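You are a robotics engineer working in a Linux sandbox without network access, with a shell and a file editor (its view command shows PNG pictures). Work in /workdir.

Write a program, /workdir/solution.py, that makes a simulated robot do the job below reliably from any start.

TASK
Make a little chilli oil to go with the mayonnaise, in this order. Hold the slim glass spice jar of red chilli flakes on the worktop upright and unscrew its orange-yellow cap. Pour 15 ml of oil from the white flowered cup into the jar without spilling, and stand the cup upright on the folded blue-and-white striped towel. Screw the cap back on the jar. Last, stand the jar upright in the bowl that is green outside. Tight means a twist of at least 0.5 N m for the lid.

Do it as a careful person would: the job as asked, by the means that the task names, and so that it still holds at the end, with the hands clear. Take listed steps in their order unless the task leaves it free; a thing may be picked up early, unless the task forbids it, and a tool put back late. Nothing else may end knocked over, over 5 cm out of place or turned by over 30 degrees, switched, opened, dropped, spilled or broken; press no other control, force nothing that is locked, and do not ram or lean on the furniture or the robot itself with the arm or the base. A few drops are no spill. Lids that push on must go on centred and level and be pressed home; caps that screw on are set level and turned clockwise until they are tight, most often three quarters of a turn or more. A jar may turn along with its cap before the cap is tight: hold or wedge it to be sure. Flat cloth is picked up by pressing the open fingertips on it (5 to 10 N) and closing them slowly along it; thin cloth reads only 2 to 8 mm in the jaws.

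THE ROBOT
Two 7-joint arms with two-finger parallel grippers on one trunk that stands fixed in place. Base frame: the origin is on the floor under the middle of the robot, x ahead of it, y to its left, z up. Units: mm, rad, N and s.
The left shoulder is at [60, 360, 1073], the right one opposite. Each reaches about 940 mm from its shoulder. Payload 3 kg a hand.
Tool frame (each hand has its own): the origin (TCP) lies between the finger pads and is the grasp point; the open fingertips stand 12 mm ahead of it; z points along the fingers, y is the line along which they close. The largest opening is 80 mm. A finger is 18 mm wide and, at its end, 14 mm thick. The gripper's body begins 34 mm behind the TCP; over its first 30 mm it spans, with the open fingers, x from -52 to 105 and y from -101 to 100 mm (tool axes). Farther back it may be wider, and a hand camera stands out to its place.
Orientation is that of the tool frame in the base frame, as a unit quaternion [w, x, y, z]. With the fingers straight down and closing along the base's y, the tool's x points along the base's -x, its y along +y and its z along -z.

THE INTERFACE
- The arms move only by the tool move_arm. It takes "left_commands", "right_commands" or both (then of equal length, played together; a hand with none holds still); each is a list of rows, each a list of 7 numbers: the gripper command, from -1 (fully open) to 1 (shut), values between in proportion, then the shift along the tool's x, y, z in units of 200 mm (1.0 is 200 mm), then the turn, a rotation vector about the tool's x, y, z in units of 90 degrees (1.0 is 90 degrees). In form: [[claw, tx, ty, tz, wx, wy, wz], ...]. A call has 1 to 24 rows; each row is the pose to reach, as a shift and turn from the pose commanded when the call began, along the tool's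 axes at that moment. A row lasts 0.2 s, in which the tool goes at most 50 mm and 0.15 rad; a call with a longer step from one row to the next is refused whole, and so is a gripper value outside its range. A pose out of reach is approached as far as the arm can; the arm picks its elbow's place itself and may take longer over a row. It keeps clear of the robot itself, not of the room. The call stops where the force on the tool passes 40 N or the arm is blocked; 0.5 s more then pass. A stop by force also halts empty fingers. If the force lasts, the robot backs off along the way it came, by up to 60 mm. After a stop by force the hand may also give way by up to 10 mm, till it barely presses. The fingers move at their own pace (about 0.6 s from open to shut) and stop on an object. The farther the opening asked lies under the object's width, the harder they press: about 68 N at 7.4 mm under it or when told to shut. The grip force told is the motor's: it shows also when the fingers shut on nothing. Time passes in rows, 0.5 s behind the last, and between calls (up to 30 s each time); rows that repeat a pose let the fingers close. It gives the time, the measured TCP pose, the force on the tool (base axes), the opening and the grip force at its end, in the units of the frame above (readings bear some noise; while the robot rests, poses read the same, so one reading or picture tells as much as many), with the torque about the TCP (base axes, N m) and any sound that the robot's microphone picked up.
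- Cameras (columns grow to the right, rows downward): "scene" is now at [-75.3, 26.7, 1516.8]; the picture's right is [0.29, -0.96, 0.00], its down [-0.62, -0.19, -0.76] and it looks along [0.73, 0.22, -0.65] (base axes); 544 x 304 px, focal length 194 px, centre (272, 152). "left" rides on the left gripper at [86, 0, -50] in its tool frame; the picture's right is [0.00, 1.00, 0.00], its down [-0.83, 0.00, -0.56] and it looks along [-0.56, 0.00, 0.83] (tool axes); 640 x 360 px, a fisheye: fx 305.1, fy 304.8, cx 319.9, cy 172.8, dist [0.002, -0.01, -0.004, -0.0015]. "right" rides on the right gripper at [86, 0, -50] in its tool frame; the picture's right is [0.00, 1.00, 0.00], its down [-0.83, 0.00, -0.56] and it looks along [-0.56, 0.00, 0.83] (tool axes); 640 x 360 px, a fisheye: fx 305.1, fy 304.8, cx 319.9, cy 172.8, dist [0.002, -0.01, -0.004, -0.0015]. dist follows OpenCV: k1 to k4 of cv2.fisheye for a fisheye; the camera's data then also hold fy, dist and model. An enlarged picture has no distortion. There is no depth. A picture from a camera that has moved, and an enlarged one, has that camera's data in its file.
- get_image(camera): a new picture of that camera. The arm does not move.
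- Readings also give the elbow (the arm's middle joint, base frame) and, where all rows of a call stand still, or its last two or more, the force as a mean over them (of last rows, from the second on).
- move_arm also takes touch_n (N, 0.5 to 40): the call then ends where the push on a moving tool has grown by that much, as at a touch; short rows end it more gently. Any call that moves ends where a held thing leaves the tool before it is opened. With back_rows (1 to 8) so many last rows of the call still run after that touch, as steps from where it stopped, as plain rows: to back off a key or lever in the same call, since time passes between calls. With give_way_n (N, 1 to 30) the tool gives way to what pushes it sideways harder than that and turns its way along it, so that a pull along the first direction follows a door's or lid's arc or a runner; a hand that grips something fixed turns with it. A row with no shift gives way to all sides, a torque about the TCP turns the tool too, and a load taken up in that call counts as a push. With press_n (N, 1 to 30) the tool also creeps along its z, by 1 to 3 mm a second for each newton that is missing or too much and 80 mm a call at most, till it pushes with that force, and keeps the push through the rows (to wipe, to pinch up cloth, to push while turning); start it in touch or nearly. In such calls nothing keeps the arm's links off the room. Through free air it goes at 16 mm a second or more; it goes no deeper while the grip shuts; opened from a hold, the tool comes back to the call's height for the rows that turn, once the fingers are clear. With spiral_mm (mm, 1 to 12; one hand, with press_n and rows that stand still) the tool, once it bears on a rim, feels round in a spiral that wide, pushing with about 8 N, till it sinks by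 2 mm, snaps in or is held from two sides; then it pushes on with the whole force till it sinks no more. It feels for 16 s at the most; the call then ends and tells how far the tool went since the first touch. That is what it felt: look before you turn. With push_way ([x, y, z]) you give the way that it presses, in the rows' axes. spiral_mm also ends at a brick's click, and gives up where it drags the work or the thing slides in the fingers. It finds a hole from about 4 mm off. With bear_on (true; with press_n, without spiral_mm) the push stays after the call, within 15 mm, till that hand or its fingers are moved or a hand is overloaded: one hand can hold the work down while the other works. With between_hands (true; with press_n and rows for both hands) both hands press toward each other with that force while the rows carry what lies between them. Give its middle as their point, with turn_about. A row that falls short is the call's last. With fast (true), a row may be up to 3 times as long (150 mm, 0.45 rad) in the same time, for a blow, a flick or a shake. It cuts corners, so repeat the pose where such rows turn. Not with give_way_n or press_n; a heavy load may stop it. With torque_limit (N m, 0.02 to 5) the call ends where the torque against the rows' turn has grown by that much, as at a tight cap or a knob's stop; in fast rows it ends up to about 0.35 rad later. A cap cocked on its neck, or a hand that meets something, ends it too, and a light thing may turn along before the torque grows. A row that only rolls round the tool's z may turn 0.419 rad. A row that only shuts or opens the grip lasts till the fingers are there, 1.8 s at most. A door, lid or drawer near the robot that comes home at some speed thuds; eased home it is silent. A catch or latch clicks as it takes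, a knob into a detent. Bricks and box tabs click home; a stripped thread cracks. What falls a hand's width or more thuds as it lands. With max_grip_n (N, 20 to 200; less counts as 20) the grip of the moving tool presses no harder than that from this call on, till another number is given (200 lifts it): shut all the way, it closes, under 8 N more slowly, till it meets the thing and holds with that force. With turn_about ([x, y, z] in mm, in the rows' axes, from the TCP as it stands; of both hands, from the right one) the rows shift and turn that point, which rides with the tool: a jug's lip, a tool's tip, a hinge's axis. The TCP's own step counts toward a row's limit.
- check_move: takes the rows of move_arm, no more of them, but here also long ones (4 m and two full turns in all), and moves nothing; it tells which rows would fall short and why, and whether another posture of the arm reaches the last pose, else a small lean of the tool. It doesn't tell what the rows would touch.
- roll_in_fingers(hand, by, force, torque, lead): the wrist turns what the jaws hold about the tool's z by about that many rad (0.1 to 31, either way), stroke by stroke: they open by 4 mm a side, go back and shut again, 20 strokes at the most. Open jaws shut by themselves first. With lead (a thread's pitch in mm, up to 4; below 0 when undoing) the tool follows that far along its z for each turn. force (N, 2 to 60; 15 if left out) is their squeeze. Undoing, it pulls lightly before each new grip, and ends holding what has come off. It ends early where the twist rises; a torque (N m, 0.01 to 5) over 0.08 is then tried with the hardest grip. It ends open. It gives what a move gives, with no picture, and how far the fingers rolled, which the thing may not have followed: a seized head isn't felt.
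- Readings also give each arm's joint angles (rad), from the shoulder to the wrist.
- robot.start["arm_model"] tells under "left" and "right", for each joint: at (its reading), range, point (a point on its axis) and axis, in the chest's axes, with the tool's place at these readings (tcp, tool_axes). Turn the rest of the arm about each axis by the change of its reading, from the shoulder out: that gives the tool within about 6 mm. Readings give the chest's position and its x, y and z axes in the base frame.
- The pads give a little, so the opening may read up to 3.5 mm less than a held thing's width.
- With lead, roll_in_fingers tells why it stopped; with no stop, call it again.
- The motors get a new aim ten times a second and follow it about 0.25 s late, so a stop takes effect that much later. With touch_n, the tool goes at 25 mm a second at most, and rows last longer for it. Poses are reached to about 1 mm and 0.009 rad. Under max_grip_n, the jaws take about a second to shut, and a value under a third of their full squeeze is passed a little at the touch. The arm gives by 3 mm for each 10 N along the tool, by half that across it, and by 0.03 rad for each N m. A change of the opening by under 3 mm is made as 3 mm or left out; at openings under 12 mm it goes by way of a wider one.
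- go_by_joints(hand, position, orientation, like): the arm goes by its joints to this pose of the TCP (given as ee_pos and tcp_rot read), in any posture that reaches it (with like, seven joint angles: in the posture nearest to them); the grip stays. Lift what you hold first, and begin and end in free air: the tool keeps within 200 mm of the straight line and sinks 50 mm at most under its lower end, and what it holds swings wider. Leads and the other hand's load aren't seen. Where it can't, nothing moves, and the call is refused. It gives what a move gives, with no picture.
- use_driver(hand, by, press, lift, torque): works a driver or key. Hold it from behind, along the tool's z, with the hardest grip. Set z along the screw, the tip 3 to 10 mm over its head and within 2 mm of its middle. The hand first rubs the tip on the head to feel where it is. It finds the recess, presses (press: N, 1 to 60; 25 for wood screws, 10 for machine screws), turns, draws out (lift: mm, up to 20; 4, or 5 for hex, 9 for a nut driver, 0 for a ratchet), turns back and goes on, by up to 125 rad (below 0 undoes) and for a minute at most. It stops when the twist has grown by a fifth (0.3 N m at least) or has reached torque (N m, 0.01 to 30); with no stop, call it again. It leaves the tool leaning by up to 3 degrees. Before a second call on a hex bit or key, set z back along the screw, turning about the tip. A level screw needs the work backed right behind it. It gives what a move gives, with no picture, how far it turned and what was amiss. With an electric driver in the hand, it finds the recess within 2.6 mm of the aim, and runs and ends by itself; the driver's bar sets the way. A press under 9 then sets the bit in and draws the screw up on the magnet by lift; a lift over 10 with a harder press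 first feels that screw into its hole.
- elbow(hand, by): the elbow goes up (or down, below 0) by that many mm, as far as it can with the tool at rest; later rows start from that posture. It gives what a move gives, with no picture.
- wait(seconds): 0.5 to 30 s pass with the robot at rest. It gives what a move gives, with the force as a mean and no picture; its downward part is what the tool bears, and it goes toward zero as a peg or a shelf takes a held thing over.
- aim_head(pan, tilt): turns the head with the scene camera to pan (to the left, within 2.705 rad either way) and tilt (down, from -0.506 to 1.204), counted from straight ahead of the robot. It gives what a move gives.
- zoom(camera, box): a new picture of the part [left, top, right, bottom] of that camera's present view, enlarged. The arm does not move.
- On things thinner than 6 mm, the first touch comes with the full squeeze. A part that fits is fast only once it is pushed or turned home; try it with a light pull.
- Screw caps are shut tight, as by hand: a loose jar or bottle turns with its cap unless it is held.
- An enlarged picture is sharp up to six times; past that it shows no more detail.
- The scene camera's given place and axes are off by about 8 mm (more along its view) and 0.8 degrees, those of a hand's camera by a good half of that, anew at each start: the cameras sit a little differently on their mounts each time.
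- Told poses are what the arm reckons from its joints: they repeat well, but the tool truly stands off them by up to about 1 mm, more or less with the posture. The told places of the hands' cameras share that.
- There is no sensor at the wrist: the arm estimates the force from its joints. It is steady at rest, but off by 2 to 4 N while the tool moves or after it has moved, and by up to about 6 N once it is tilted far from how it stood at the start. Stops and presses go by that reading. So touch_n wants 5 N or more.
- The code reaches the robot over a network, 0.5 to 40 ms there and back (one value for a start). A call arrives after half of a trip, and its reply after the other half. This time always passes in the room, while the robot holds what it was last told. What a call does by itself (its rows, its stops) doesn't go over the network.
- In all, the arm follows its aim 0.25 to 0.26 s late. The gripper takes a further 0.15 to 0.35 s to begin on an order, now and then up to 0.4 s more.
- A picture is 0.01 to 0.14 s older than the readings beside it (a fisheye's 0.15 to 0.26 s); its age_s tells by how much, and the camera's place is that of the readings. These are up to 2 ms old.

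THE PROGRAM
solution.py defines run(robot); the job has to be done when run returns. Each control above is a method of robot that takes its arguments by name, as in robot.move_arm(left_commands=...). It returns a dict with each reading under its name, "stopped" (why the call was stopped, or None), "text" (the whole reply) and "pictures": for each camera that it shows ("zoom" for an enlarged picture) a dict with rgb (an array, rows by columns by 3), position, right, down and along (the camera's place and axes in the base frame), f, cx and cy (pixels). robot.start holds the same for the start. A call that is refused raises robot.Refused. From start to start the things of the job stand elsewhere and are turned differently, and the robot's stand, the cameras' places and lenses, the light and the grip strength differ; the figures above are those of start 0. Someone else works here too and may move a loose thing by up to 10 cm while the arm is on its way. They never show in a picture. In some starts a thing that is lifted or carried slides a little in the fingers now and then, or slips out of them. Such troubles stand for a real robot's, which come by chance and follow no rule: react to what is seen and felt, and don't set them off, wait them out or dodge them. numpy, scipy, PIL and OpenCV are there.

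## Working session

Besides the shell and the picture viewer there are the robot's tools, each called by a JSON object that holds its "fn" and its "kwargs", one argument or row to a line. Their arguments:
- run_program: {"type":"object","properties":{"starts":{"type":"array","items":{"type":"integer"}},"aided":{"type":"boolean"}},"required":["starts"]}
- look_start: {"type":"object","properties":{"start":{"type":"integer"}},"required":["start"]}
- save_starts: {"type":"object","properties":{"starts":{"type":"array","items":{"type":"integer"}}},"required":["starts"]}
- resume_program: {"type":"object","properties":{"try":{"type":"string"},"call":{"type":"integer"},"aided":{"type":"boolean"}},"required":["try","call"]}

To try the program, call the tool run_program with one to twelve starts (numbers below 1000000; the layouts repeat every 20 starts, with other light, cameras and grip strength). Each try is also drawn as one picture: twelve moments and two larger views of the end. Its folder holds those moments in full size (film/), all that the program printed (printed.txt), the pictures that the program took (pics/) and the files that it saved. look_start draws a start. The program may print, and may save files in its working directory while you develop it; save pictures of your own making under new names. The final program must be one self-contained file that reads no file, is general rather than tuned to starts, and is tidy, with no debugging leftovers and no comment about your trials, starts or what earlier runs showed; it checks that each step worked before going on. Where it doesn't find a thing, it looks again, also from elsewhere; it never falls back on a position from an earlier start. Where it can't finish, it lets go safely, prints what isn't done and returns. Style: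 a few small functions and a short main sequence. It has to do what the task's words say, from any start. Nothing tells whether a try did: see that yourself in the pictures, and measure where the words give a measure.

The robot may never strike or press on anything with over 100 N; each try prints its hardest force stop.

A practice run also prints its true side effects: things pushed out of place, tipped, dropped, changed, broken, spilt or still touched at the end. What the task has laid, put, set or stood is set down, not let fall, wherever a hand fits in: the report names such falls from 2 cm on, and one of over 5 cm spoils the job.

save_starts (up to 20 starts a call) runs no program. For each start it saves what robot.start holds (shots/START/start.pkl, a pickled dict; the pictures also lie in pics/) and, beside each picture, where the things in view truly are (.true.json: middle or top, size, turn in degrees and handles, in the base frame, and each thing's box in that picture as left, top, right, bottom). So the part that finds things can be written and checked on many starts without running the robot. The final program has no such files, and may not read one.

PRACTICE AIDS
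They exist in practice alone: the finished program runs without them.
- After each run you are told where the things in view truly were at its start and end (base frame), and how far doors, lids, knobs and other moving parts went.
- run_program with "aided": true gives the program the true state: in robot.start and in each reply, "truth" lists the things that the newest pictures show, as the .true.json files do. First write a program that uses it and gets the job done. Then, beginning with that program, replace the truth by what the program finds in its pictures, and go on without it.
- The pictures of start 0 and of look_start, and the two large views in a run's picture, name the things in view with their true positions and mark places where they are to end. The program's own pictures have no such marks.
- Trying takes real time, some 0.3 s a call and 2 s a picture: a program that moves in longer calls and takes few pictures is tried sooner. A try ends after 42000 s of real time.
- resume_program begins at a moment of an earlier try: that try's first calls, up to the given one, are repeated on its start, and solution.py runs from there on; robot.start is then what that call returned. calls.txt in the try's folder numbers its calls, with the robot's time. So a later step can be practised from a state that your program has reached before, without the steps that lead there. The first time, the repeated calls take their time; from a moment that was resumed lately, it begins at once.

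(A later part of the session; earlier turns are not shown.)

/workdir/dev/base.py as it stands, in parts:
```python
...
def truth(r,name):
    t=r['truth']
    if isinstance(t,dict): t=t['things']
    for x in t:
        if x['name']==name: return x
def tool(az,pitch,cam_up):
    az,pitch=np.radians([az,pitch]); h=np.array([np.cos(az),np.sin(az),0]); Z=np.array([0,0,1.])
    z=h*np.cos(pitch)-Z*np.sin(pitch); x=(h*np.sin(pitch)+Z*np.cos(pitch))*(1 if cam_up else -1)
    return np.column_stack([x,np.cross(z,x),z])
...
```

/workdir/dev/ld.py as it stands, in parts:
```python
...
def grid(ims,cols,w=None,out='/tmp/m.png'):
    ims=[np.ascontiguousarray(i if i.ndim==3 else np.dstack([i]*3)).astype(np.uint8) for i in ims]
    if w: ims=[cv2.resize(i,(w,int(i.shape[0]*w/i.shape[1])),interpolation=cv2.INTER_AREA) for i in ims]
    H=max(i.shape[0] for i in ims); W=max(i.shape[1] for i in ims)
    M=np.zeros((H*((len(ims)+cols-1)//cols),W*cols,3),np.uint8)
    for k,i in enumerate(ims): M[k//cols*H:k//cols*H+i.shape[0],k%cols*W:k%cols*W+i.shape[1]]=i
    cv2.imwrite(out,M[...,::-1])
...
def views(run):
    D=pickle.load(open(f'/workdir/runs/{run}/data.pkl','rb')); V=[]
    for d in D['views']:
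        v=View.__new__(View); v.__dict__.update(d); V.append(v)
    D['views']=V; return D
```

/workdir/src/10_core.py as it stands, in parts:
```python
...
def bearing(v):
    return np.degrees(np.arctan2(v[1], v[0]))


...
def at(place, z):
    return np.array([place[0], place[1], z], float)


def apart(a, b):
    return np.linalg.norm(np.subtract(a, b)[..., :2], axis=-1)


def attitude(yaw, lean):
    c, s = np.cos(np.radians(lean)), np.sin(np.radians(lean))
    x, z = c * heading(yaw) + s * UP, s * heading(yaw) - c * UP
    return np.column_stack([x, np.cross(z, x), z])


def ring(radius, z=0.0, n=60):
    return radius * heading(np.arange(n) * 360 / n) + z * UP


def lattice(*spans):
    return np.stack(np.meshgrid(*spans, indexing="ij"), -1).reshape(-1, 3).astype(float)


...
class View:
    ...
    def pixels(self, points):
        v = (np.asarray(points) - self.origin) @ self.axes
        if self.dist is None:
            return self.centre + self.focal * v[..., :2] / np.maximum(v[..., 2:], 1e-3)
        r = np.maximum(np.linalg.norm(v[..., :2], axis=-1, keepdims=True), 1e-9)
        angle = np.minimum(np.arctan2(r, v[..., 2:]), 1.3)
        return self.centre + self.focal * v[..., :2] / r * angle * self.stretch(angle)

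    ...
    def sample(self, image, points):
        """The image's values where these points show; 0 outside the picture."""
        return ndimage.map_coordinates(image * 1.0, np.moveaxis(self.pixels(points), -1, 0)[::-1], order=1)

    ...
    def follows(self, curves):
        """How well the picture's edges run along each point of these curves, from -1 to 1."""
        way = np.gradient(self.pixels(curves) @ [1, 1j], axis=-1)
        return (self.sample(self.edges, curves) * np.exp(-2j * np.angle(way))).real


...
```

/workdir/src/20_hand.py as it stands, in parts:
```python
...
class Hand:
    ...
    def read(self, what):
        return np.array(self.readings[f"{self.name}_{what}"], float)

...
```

View /tmp/m.png

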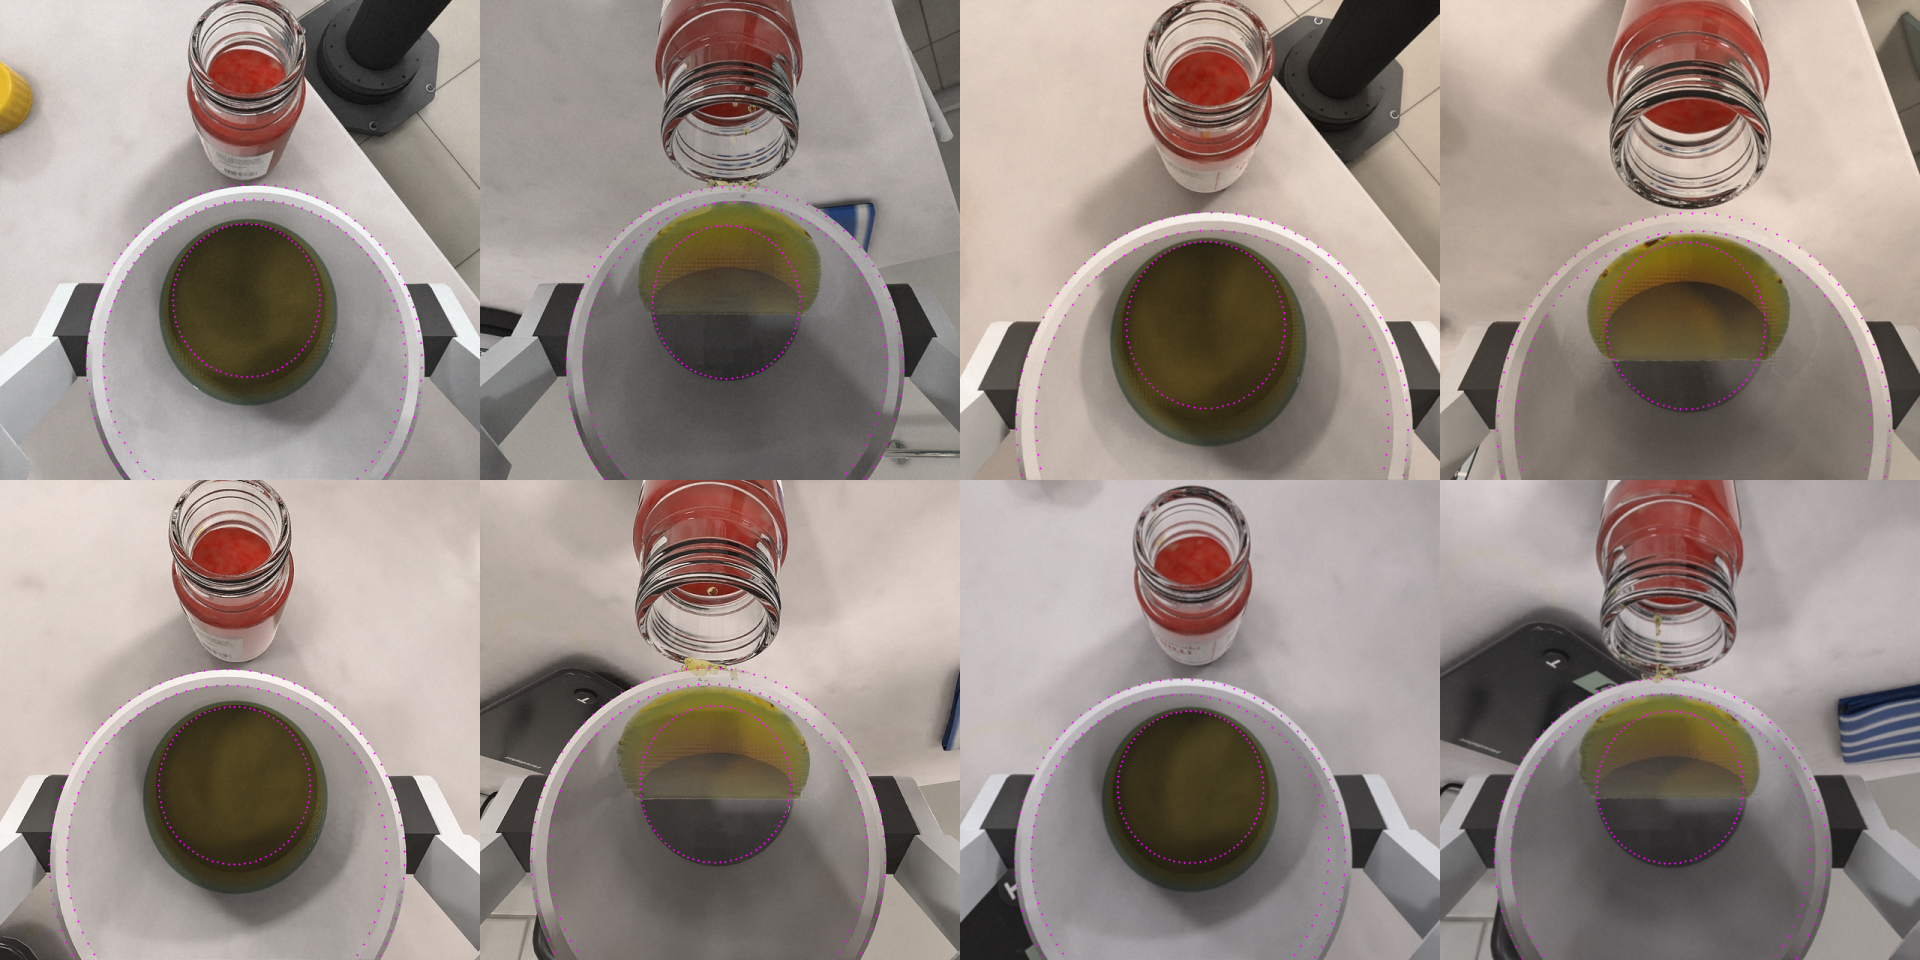

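```bash
cd /workdir; rm /tmp/m.png; python3 - <<'E'
exec(open('dev/ld.py').read())
ims=[]
for s in (0,5,7,17):
    D=views(f'015_start{s}'); V=[v for v in D['views'] if v.step=='mouth_views']
    JJ=[(v.step[:6],v.truth['jar']) for v in D['views'] if 'jar' in v.truth and v.step not in (None,)]
    print(s,D['J'],len(V),[ (a,b) for a,b in JJ if a in('lay_ca','mouth_','pour_t','put_ca')][:6])
    J=at(D['J'],1000)
    W=[v for v in D['views'] if v.step=='lay_cap_down'][-1:]+[v for v in D['views'] if v.step=='pour_test' and v.dist is not None][:1]
    V=(V+W)
    for v in (V+V)[:5]:
        u=v.pixels(J-[0,0,20]); x,y=int(u[0]),int(u[1]); im=np.pad(v.rgb,((200,200),(200,200),(0,0)))[np.clip(y,-130,490)+130:,np.clip(x,-130,770)+130:][:140,:140]
        ims.append(cv2.resize(im,None,fx=2.2,fy=2.2,interpolation=cv2.INTER_CUBIC))
grid(ims,5)
E
```

```text
0 [599.56 199.77 998.  ] 0 [('lay_ca', array([601., 199., 950.])), ('lay_ca', array([601., 199., 950.])), ('pour_t', array([601., 199., 950.])), ('pour_t', array([601., 199., 950.])), ('pour_t', array([601., 199., 950.])), ('pour_t', array([601., 199., 950.]))]
5 [555.86 135.23 998.  ] 2 [('lay_ca', array([556., 136., 950.])), ('lay_ca', array([556., 136., 950.])), ('mouth_', array([556., 136., 950.])), ('mouth_', array([556., 136., 950.])), ('pour_t', array([556., 136., 950.])), ('pour_t', array([556., 136., 950.]))]
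7 [599.69  18.27 998.  ] 2 [('lay_ca', array([601.,  18., 950.])), ('lay_ca', array([601.,  18., 950.])), ('mouth_', array([601.,  18., 950.])), ('mouth_', array([601.,  18., 950.])), ('pour_t', array([601.,  18., 950.])), ('pour_t', array([601.,  18., 950.]))]
17 [600.34  -2.31 998.  ] 2 [('lay_ca', array([600.,  -1., 950.])), ('lay_ca', array([600.,  -1., 950.])), ('mouth_', array([600.,  -1., 950.])), ('mouth_', array([600.,  -1., 950.])), ('pour_t', array([600.,  -1., 950.])), ('pour_t', array([600.,  -1., 950.]))]
```

View /tmp/m.png

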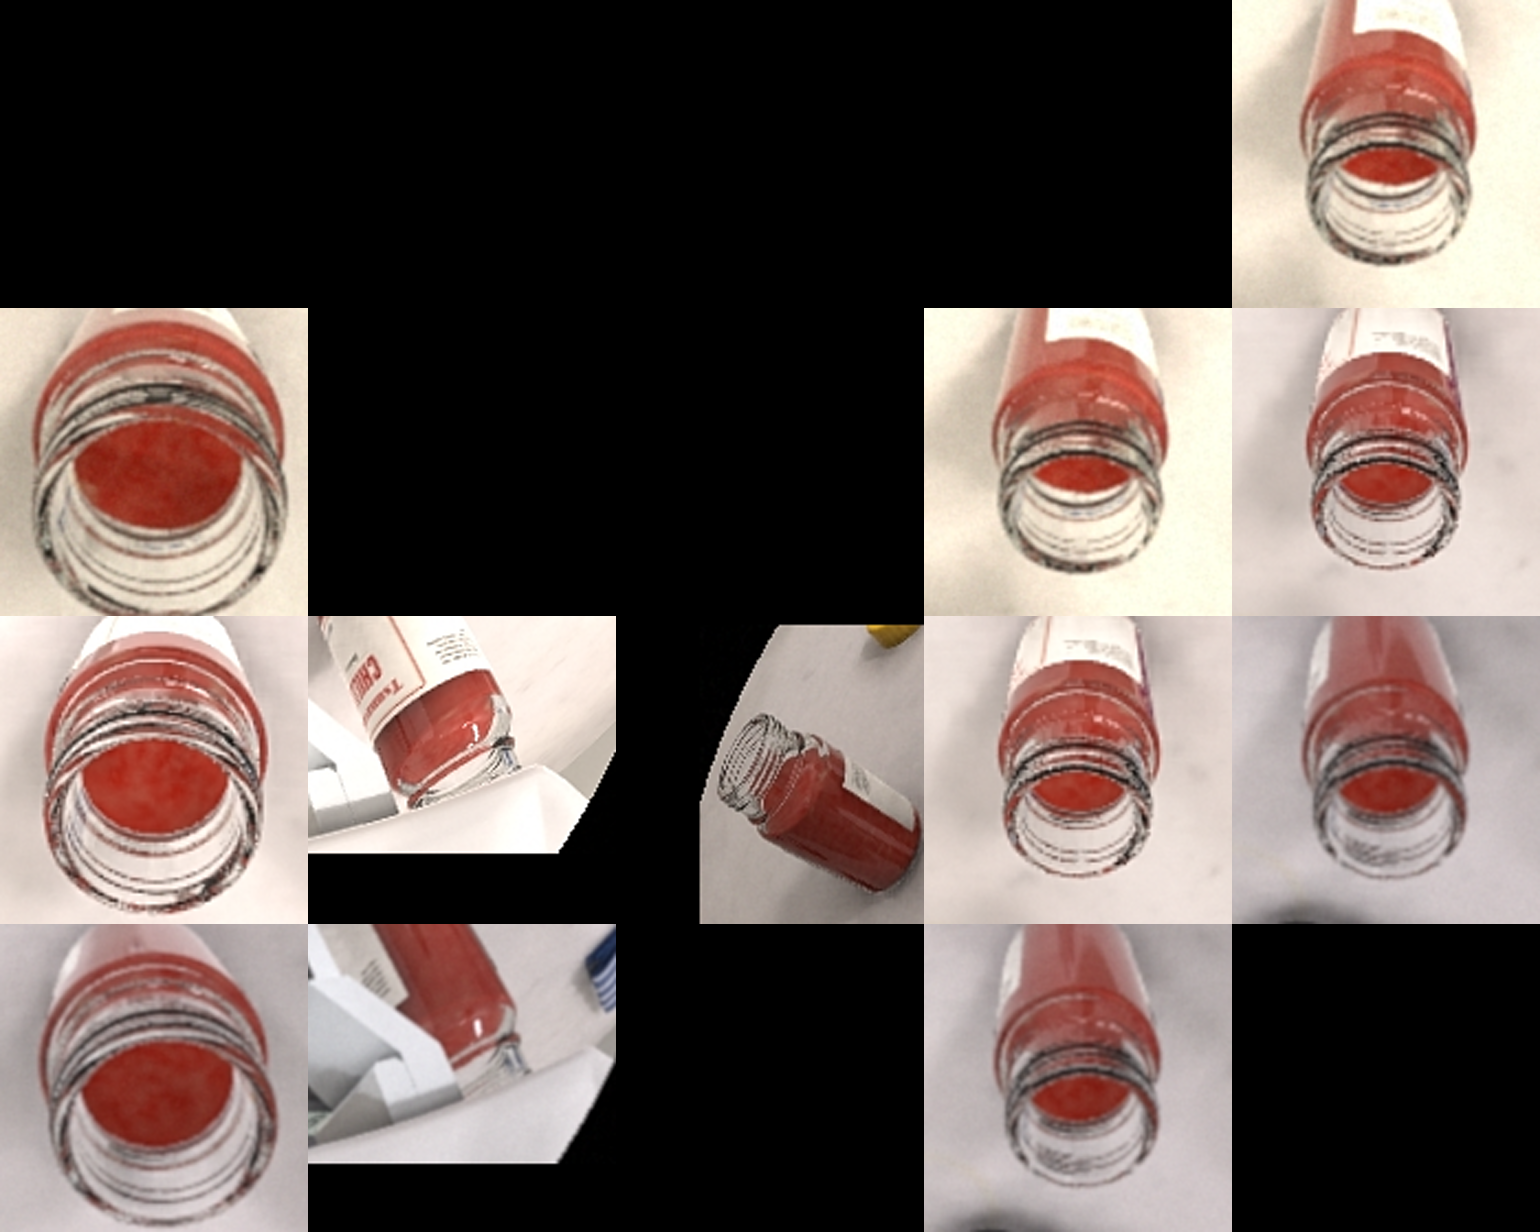

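```bash
cd /workdir; cat > /tmp/b1.py <<'E'
exec(open('dev/ld.py').read())
ims=[]
for s in (0,5,7,17):
    D=views(f'015_start{s}'); V=[v for v in D['views'] if v.step=='mouth_views' or getattr(v,'tag',None)=='before' and v.dist is None]
    J=at([v.truth['jar'] for v in D['views'] if v.step=='pour_test' and 'jar' in v.truth][0],1000)
    for v in V:
        line=f'{s:2d} {v.hand[0]} off {apart(v.origin,J):3.0f} h {v.origin[2]-1000:3.0f}'
        shade=np.log(v.rgb.mean(2)+20)
        M=J+lattice(np.arange(-8,8.1,.25),np.arange(-8,8.1,.25),[0])
        for name,sc in (('f16.3',v.follows(M[:,None]+ring(16.3)).mean(1)),('f13+16',(v.follows(M[:,None]+ring(16.3))+v.follows(M[:,None]+ring(13.3))).mean(1)/2),
            ('dark',(v.sample(shade,M[:,None]+ring(12.0))+v.sample(shade,M[:,None]+ring(17.5))-2*v.sample(shade,M[:,None]+ring(15))).mean(1)),
            ('step',np.clip(v.sample(shade,M[:,None]+ring(17.0))-v.sample(shade,M[:,None]+ring(15.5)),-.15,.15).mean(1)/.15)):
            e=(M[sc.argmax()]-J)@attitude(bearing(v.tool[:,1])+90,0); line+=f' |{name} {e[0]:5.1f} {e[1]:5.1f} {sc.max():.2f}'
        print(line)
        k=3 if v.dist is not None else 2; u=v.pixels(J); w=65 if k==3 else 97
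        im=cv2.resize(np.pad(v.rgb,((100,100),(100,100),(0,0))),None,fx=k,fy=k,interpolation=cv2.INTER_CUBIC)
        for r,z in ((16.3,0),(13,0)):
            for p in v.pixels(J+ring(r,z,40)): cv2.circle(im,tuple(np.round((p+100.5)*k-.5).astype(int).tolist()),1,(0,255,0),-1)
        x,y=((u+100-w)*k).astype(int); ims.append(im[y:y+2*w*k,x:x+2*w*k])
grid(ims,5,340)
E
python3 /tmp/b1.py
```

```text
 0 l off  56 h  95 |f16.3  -2.6   0.3 0.76 |f13+16  -3.6   0.1 0.76 |dark   1.8   7.0 1.01 |step  -5.7   0.6 0.52
 5 r off  84 h 109 |f16.3   0.7  -0.0 0.85 |f13+16   0.9   0.2 0.68 |dark   1.2  -0.2 0.98 |step   0.9  -0.9 0.90
 5 r off  39 h  78 |f16.3   0.7  -0.4 0.83 |f13+16   0.7  -0.4 0.74 |dark  -0.2  -0.2 0.72 |step   0.4  -1.1 0.74
 5 l off  48 h  85 |f16.3   0.1  -0.3 0.76 |f13+16  -1.7  -0.7 0.74 |dark   2.9   4.1 1.04 |step  -3.6  -1.2 0.67
 7 r off  93 h 120 |f16.3  -0.5   0.3 0.82 |f13+16   1.4  -0.2 0.63 |dark   0.3   0.5 0.77 |step   0.2   0.1 0.88
 7 r off  47 h  91 |f16.3  -0.4   0.6 0.83 |f13+16   0.8   0.6 0.72 |dark   3.5   1.5 0.76 |step   0.3   0.8 0.70
 7 l off  54 h  91 |f16.3  -4.3   0.9 0.72 |f13+16  -3.4   0.8 0.75 |dark  -0.5   0.6 1.19 |step  -2.1   0.5 0.60
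17 r off  86 h 118 |f16.3  -0.8  -1.1 0.86 |f13+16  -0.2  -1.0 0.71 |dark   0.1  -1.1 0.53 |step  -0.1  -1.6 0.94
17 r off  42 h  88 |f16.3  -0.8  -0.6 0.86 |f13+16   0.2  -0.8 0.81 |dark  -0.6  -0.4 0.55 |step  10.1  -2.9 0.77
17 l off  51 h  97 |f16.3   0.2   0.8 0.87 |f13+16  -0.3   0.8 0.78 |dark  -1.0   0.4 0.91 |step  -0.2   1.0 0.82
```

View /tmp/m.png

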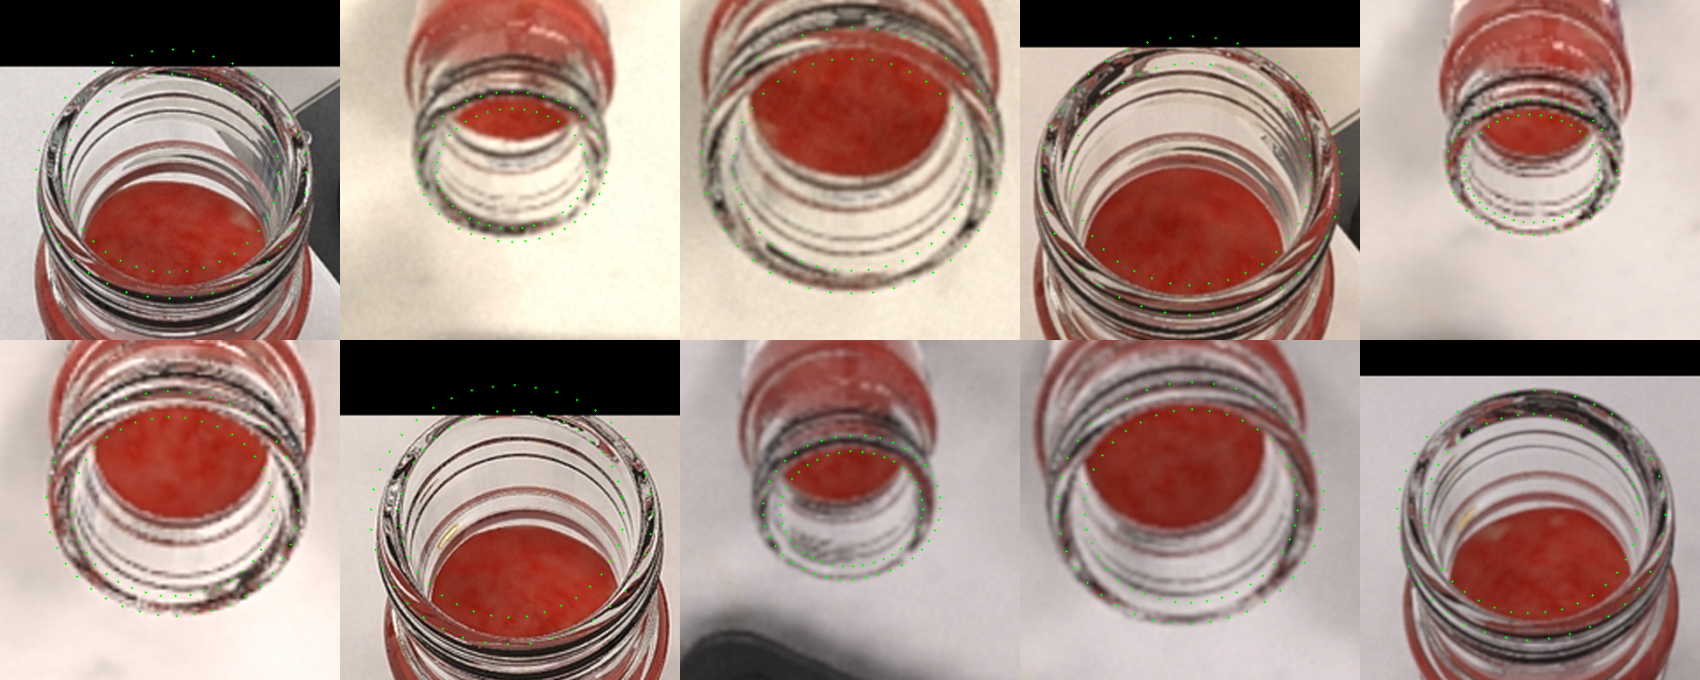

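```bash
cd /workdir; cat > /tmp/b2.py <<'E'
exec(open('dev/ld.py').read())
ims=[]
for s in (0,7,17):
    D=views(f'015_start{s}'); V=[v for v in D['views'] if v.step=='pour_test']
    J=at([v.truth['jar'] for v in V if 'jar' in v.truth][0],1000)
    print(s,'lens',[v.lens.round(1) for v in D['views'] if v.hand=='left'][:12:2], V[-1].lens)
    Z=[v for v in V if v.dist is None]; W=[v for v in V if v.dist is not None]
    print('  zoom origin in tool',Z[1].tool.T@(Z[1].origin-Z[1].tcp),'wide',W[-4].tool.T@(W[-4].origin-W[-4].tcp), Z[1].focal,Z[1].centre,W[-4].focal,W[-4].centre, (Z[1].tool.T@Z[1].axes)[:,2],(W[-4].tool.T@W[-4].axes)[:,2])
    print('  cup truth-est',[ (v.truth['cup']-at(v.tcp+v.tool@D['held']['rim_in_hand'],943))[:2] for v in (Z[0],Z[1]) if 'cup' in v.truth], Z[1].truth.get('jar'))
    for v in (W[-4],W[-3],W[-2],Z[2],Z[-4]):
        k=3 if v.dist is not None else 2; u=v.pixels(J); w=65 if k==3 else 97
        im=cv2.resize(np.pad(v.rgb,((100,100),(100,100),(0,0))),None,fx=k,fy=k,interpolation=cv2.INTER_CUBIC)
        for r,z in ((16.3,0),):
            for p in v.pixels(J+ring(r,z,40)): cv2.circle(im,tuple(np.round((p+100.5)*k-.5).astype(int).tolist()),2,(0,255,0),-1)
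        x,y=((u+100-w)*k).astype(int); ims.append(im[y:y+2*w*k,x:x+2*w*k])
grid(ims,5,300)
E
python3 /tmp/b2.py
```

```text
0 lens [array([-0.9, -3.9, -4.4]), array([-1.4, -3.8, -4.4]), array([-1. , -3. , -3.9]), array([-0.8, -3.7, -4.4]), array([-0.5, -3.4, -4.3]), array([-0.5, -3.4, -4.3])] [-0.48 -3.39 -4.29]
  zoom origin in tool [ 85.07  -3.14 -54.93] wide [ 85.07  -3.14 -54.93] [487.3 487.3] [319.6 241.4] [305.1 304.8] [319.9 172.8] [-0.56 -0.    0.83] [-0.56 -0.    0.83]
  cup truth-est [array([ 0.05, -0.19]), array([ 0.32, -0.51])] [601. 199. 950.]
7 lens [array([-1.5,  3. ,  0.3]), array([-2.2,  2.3, -0.1]), array([-1.5,  3. , -0.1]), array([-1.9,  3.2, -0.2]), array([-2.3,  3.2, -0.2]), array([-2.3,  3.2, -0.2])] [-2.26  3.25 -0.18]
  zoom origin in tool [ 83.95   2.89 -50.47] wide [ 83.95   2.89 -50.47] [487.3 487.3] [319.6 241.4] [305.1 304.8] [319.9 172.8] [-0.56 -0.    0.83] [-0.56 -0.    0.83]
  cup truth-est [array([-0.09, -1.31]), array([-1.05, -0.71])] [601.  18. 950.]
17 lens [array([ 1.5,  4. , -2.7]), array([ 1.5,  3.7, -2.7]), array([ 1.6,  3.8, -2.6]), array([ 2.4,  4.7, -2.8]), array([ 2.5,  4.7, -3. ]), array([ 2.5,  4.7, -3. ])] [ 2.51  4.68 -2.97]
  zoom origin in tool [ 88.7    4.71 -53.69] wide [ 88.7    4.71 -53.69] [487.3 487.3] [319.6 241.4] [305.1 304.8] [319.9 172.8] [-0.56 -0.    0.83] [-0.56 -0.    0.83]
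  cup truth-est [array([-0.03,  0.1 ]), array([0.33, 0.41])] [600.  -1. 950.]
```

View /tmp/m.png

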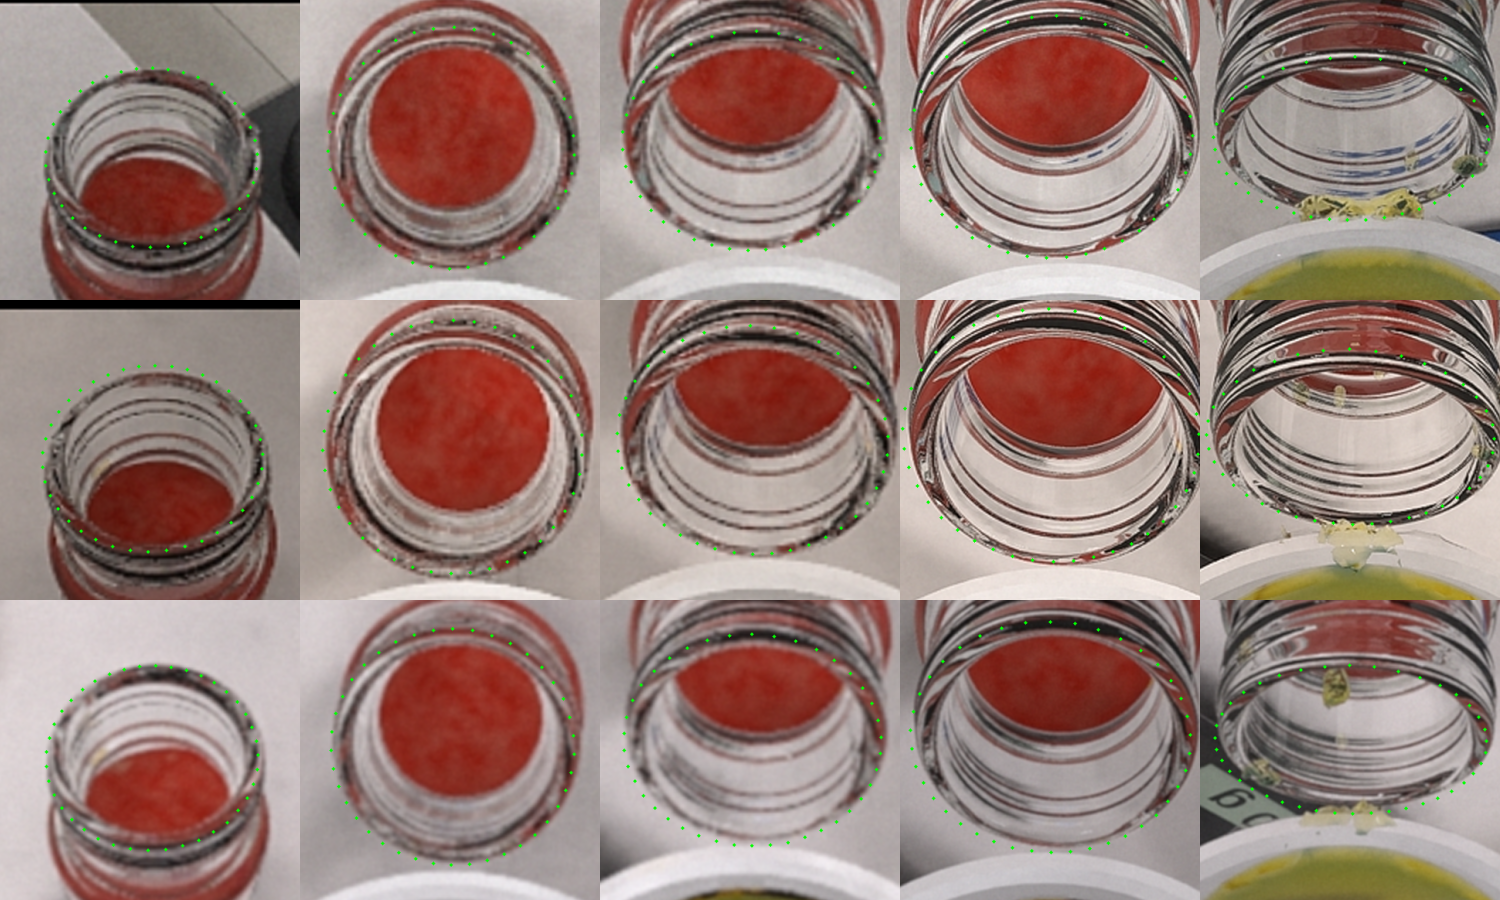

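```bash
cd /workdir; tail -5 runs/015_start0/calls.txt | cut -c1-420; cat runs/015_start0/printed.txt | tail -8 | cut -c1-400; ls runs/015_start0 | head -20; cat dev/kin.py | head -40
```

```text
231 311.9 s move_arm
232 314.9 s move_arm
233 318.7 s move_arm
234 320.4 s move_arm
235 321.5 s move_arm
pour_test 174
 [l cup -0.2 0.1]  yaw 235 [587. -46. 973. 248.  44.] 73.8 [-2.4  0.1 -4. ]
  onset 62.0
  end 68.0
stand_cup_on_towel 246
put_cap_on 262
 [l cap 1.2 -0.6] [l jar 1.6 0.3]tighten_cap 288
 [l jar -1.5 0.2] [r jar 2.9 -1.0] [r jar 3.0 -0.8]FAILED Refused('row 1 steps farther than a row can; nothing moved') ['tighten_cap', 'move', 'follow', 'call', 'call', '_answer'] None
calls.txt
data.pkl
film
film.png
pics
printed.txt
solution.py
import numpy as np, pickle
from dev.base import *
S0=pickle.load(open('/workdir/shots/0/start.pkl','rb'))
class Arm:
    def __init__(s,h,start=S0):
        m=start['arm_model'][h]; s.q0=np.array(m['at']); s.lim=np.array(m['range'])
        c=np.array(start['chest position'])
        s.P=np.array(m['point'])+c; s.A=np.array([unit(a) for a in m['axis']]); s.t=np.array(m['tcp'])+c
        s.R=np.array(m['tool_axes']).T
    def fk(s,q):
        R=np.eye(3); t=np.zeros(3); P=[];A=[]
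        for i in range(7):
            P.append(R@s.P[i]+t); A.append(R@s.A[i])
            Ri=rot(s.A[i]*(q[i]-s.q0[i])); t=R@(s.P[i]-Ri@s.P[i])+t; R=R@Ri
        return R@s.t+t,R@s.R,np.array(P),np.array(A)
    def ik(s,p,R,q,n=60,w=0.3,ref=None):
        q=np.array(q,float); mid=s.lim.mean(1); half=(s.lim[:,1]-s.lim[:,0])/2
        for k in range(n):
            t,T,P,A=s.fk(q)
            e=np.r_[(p-t)/300,rotvec(R@T.T)]
            J=np.r_[np.cross(A,t-P).T/300,A.T]
            Jp=J.T@np.linalg.inv(J@J.T+1e-3*np.eye(6))
            g=-((q-mid)/half)**5*w if ref is None else (np.array(ref)-q)*w
            dq=Jp@e+(np.eye(7)-Jp@J)@g*(k<n-6)
            q=np.clip(q+dq*min(1,0.4/np.abs(dq).max().clip(1e-9)),s.lim[:,0],s.lim[:,1])
        t,T,P,A=s.fk(q)
        return q,np.linalg.norm(p-t)+300*np.linalg.norm(rotvec(R@T.T))
    def margin(s,q): return np.minimum(q-s.lim[:,0],s.lim[:,1]-q).min()
def tool(az,pitch,cam_up):
    az,pitch=np.radians([az,pitch]); h=np.array([np.cos(az),np.sin(az),0]); Z=np.array([0,0,1.])
    z=h*np.cos(pitch)-Z*np.sin(pitch); x=(h*np.sin(pitch)+Z*np.cos(pitch))*(1 if cam_up else -1)
    return np.column_stack([x,np.cross(z,x),z])
```

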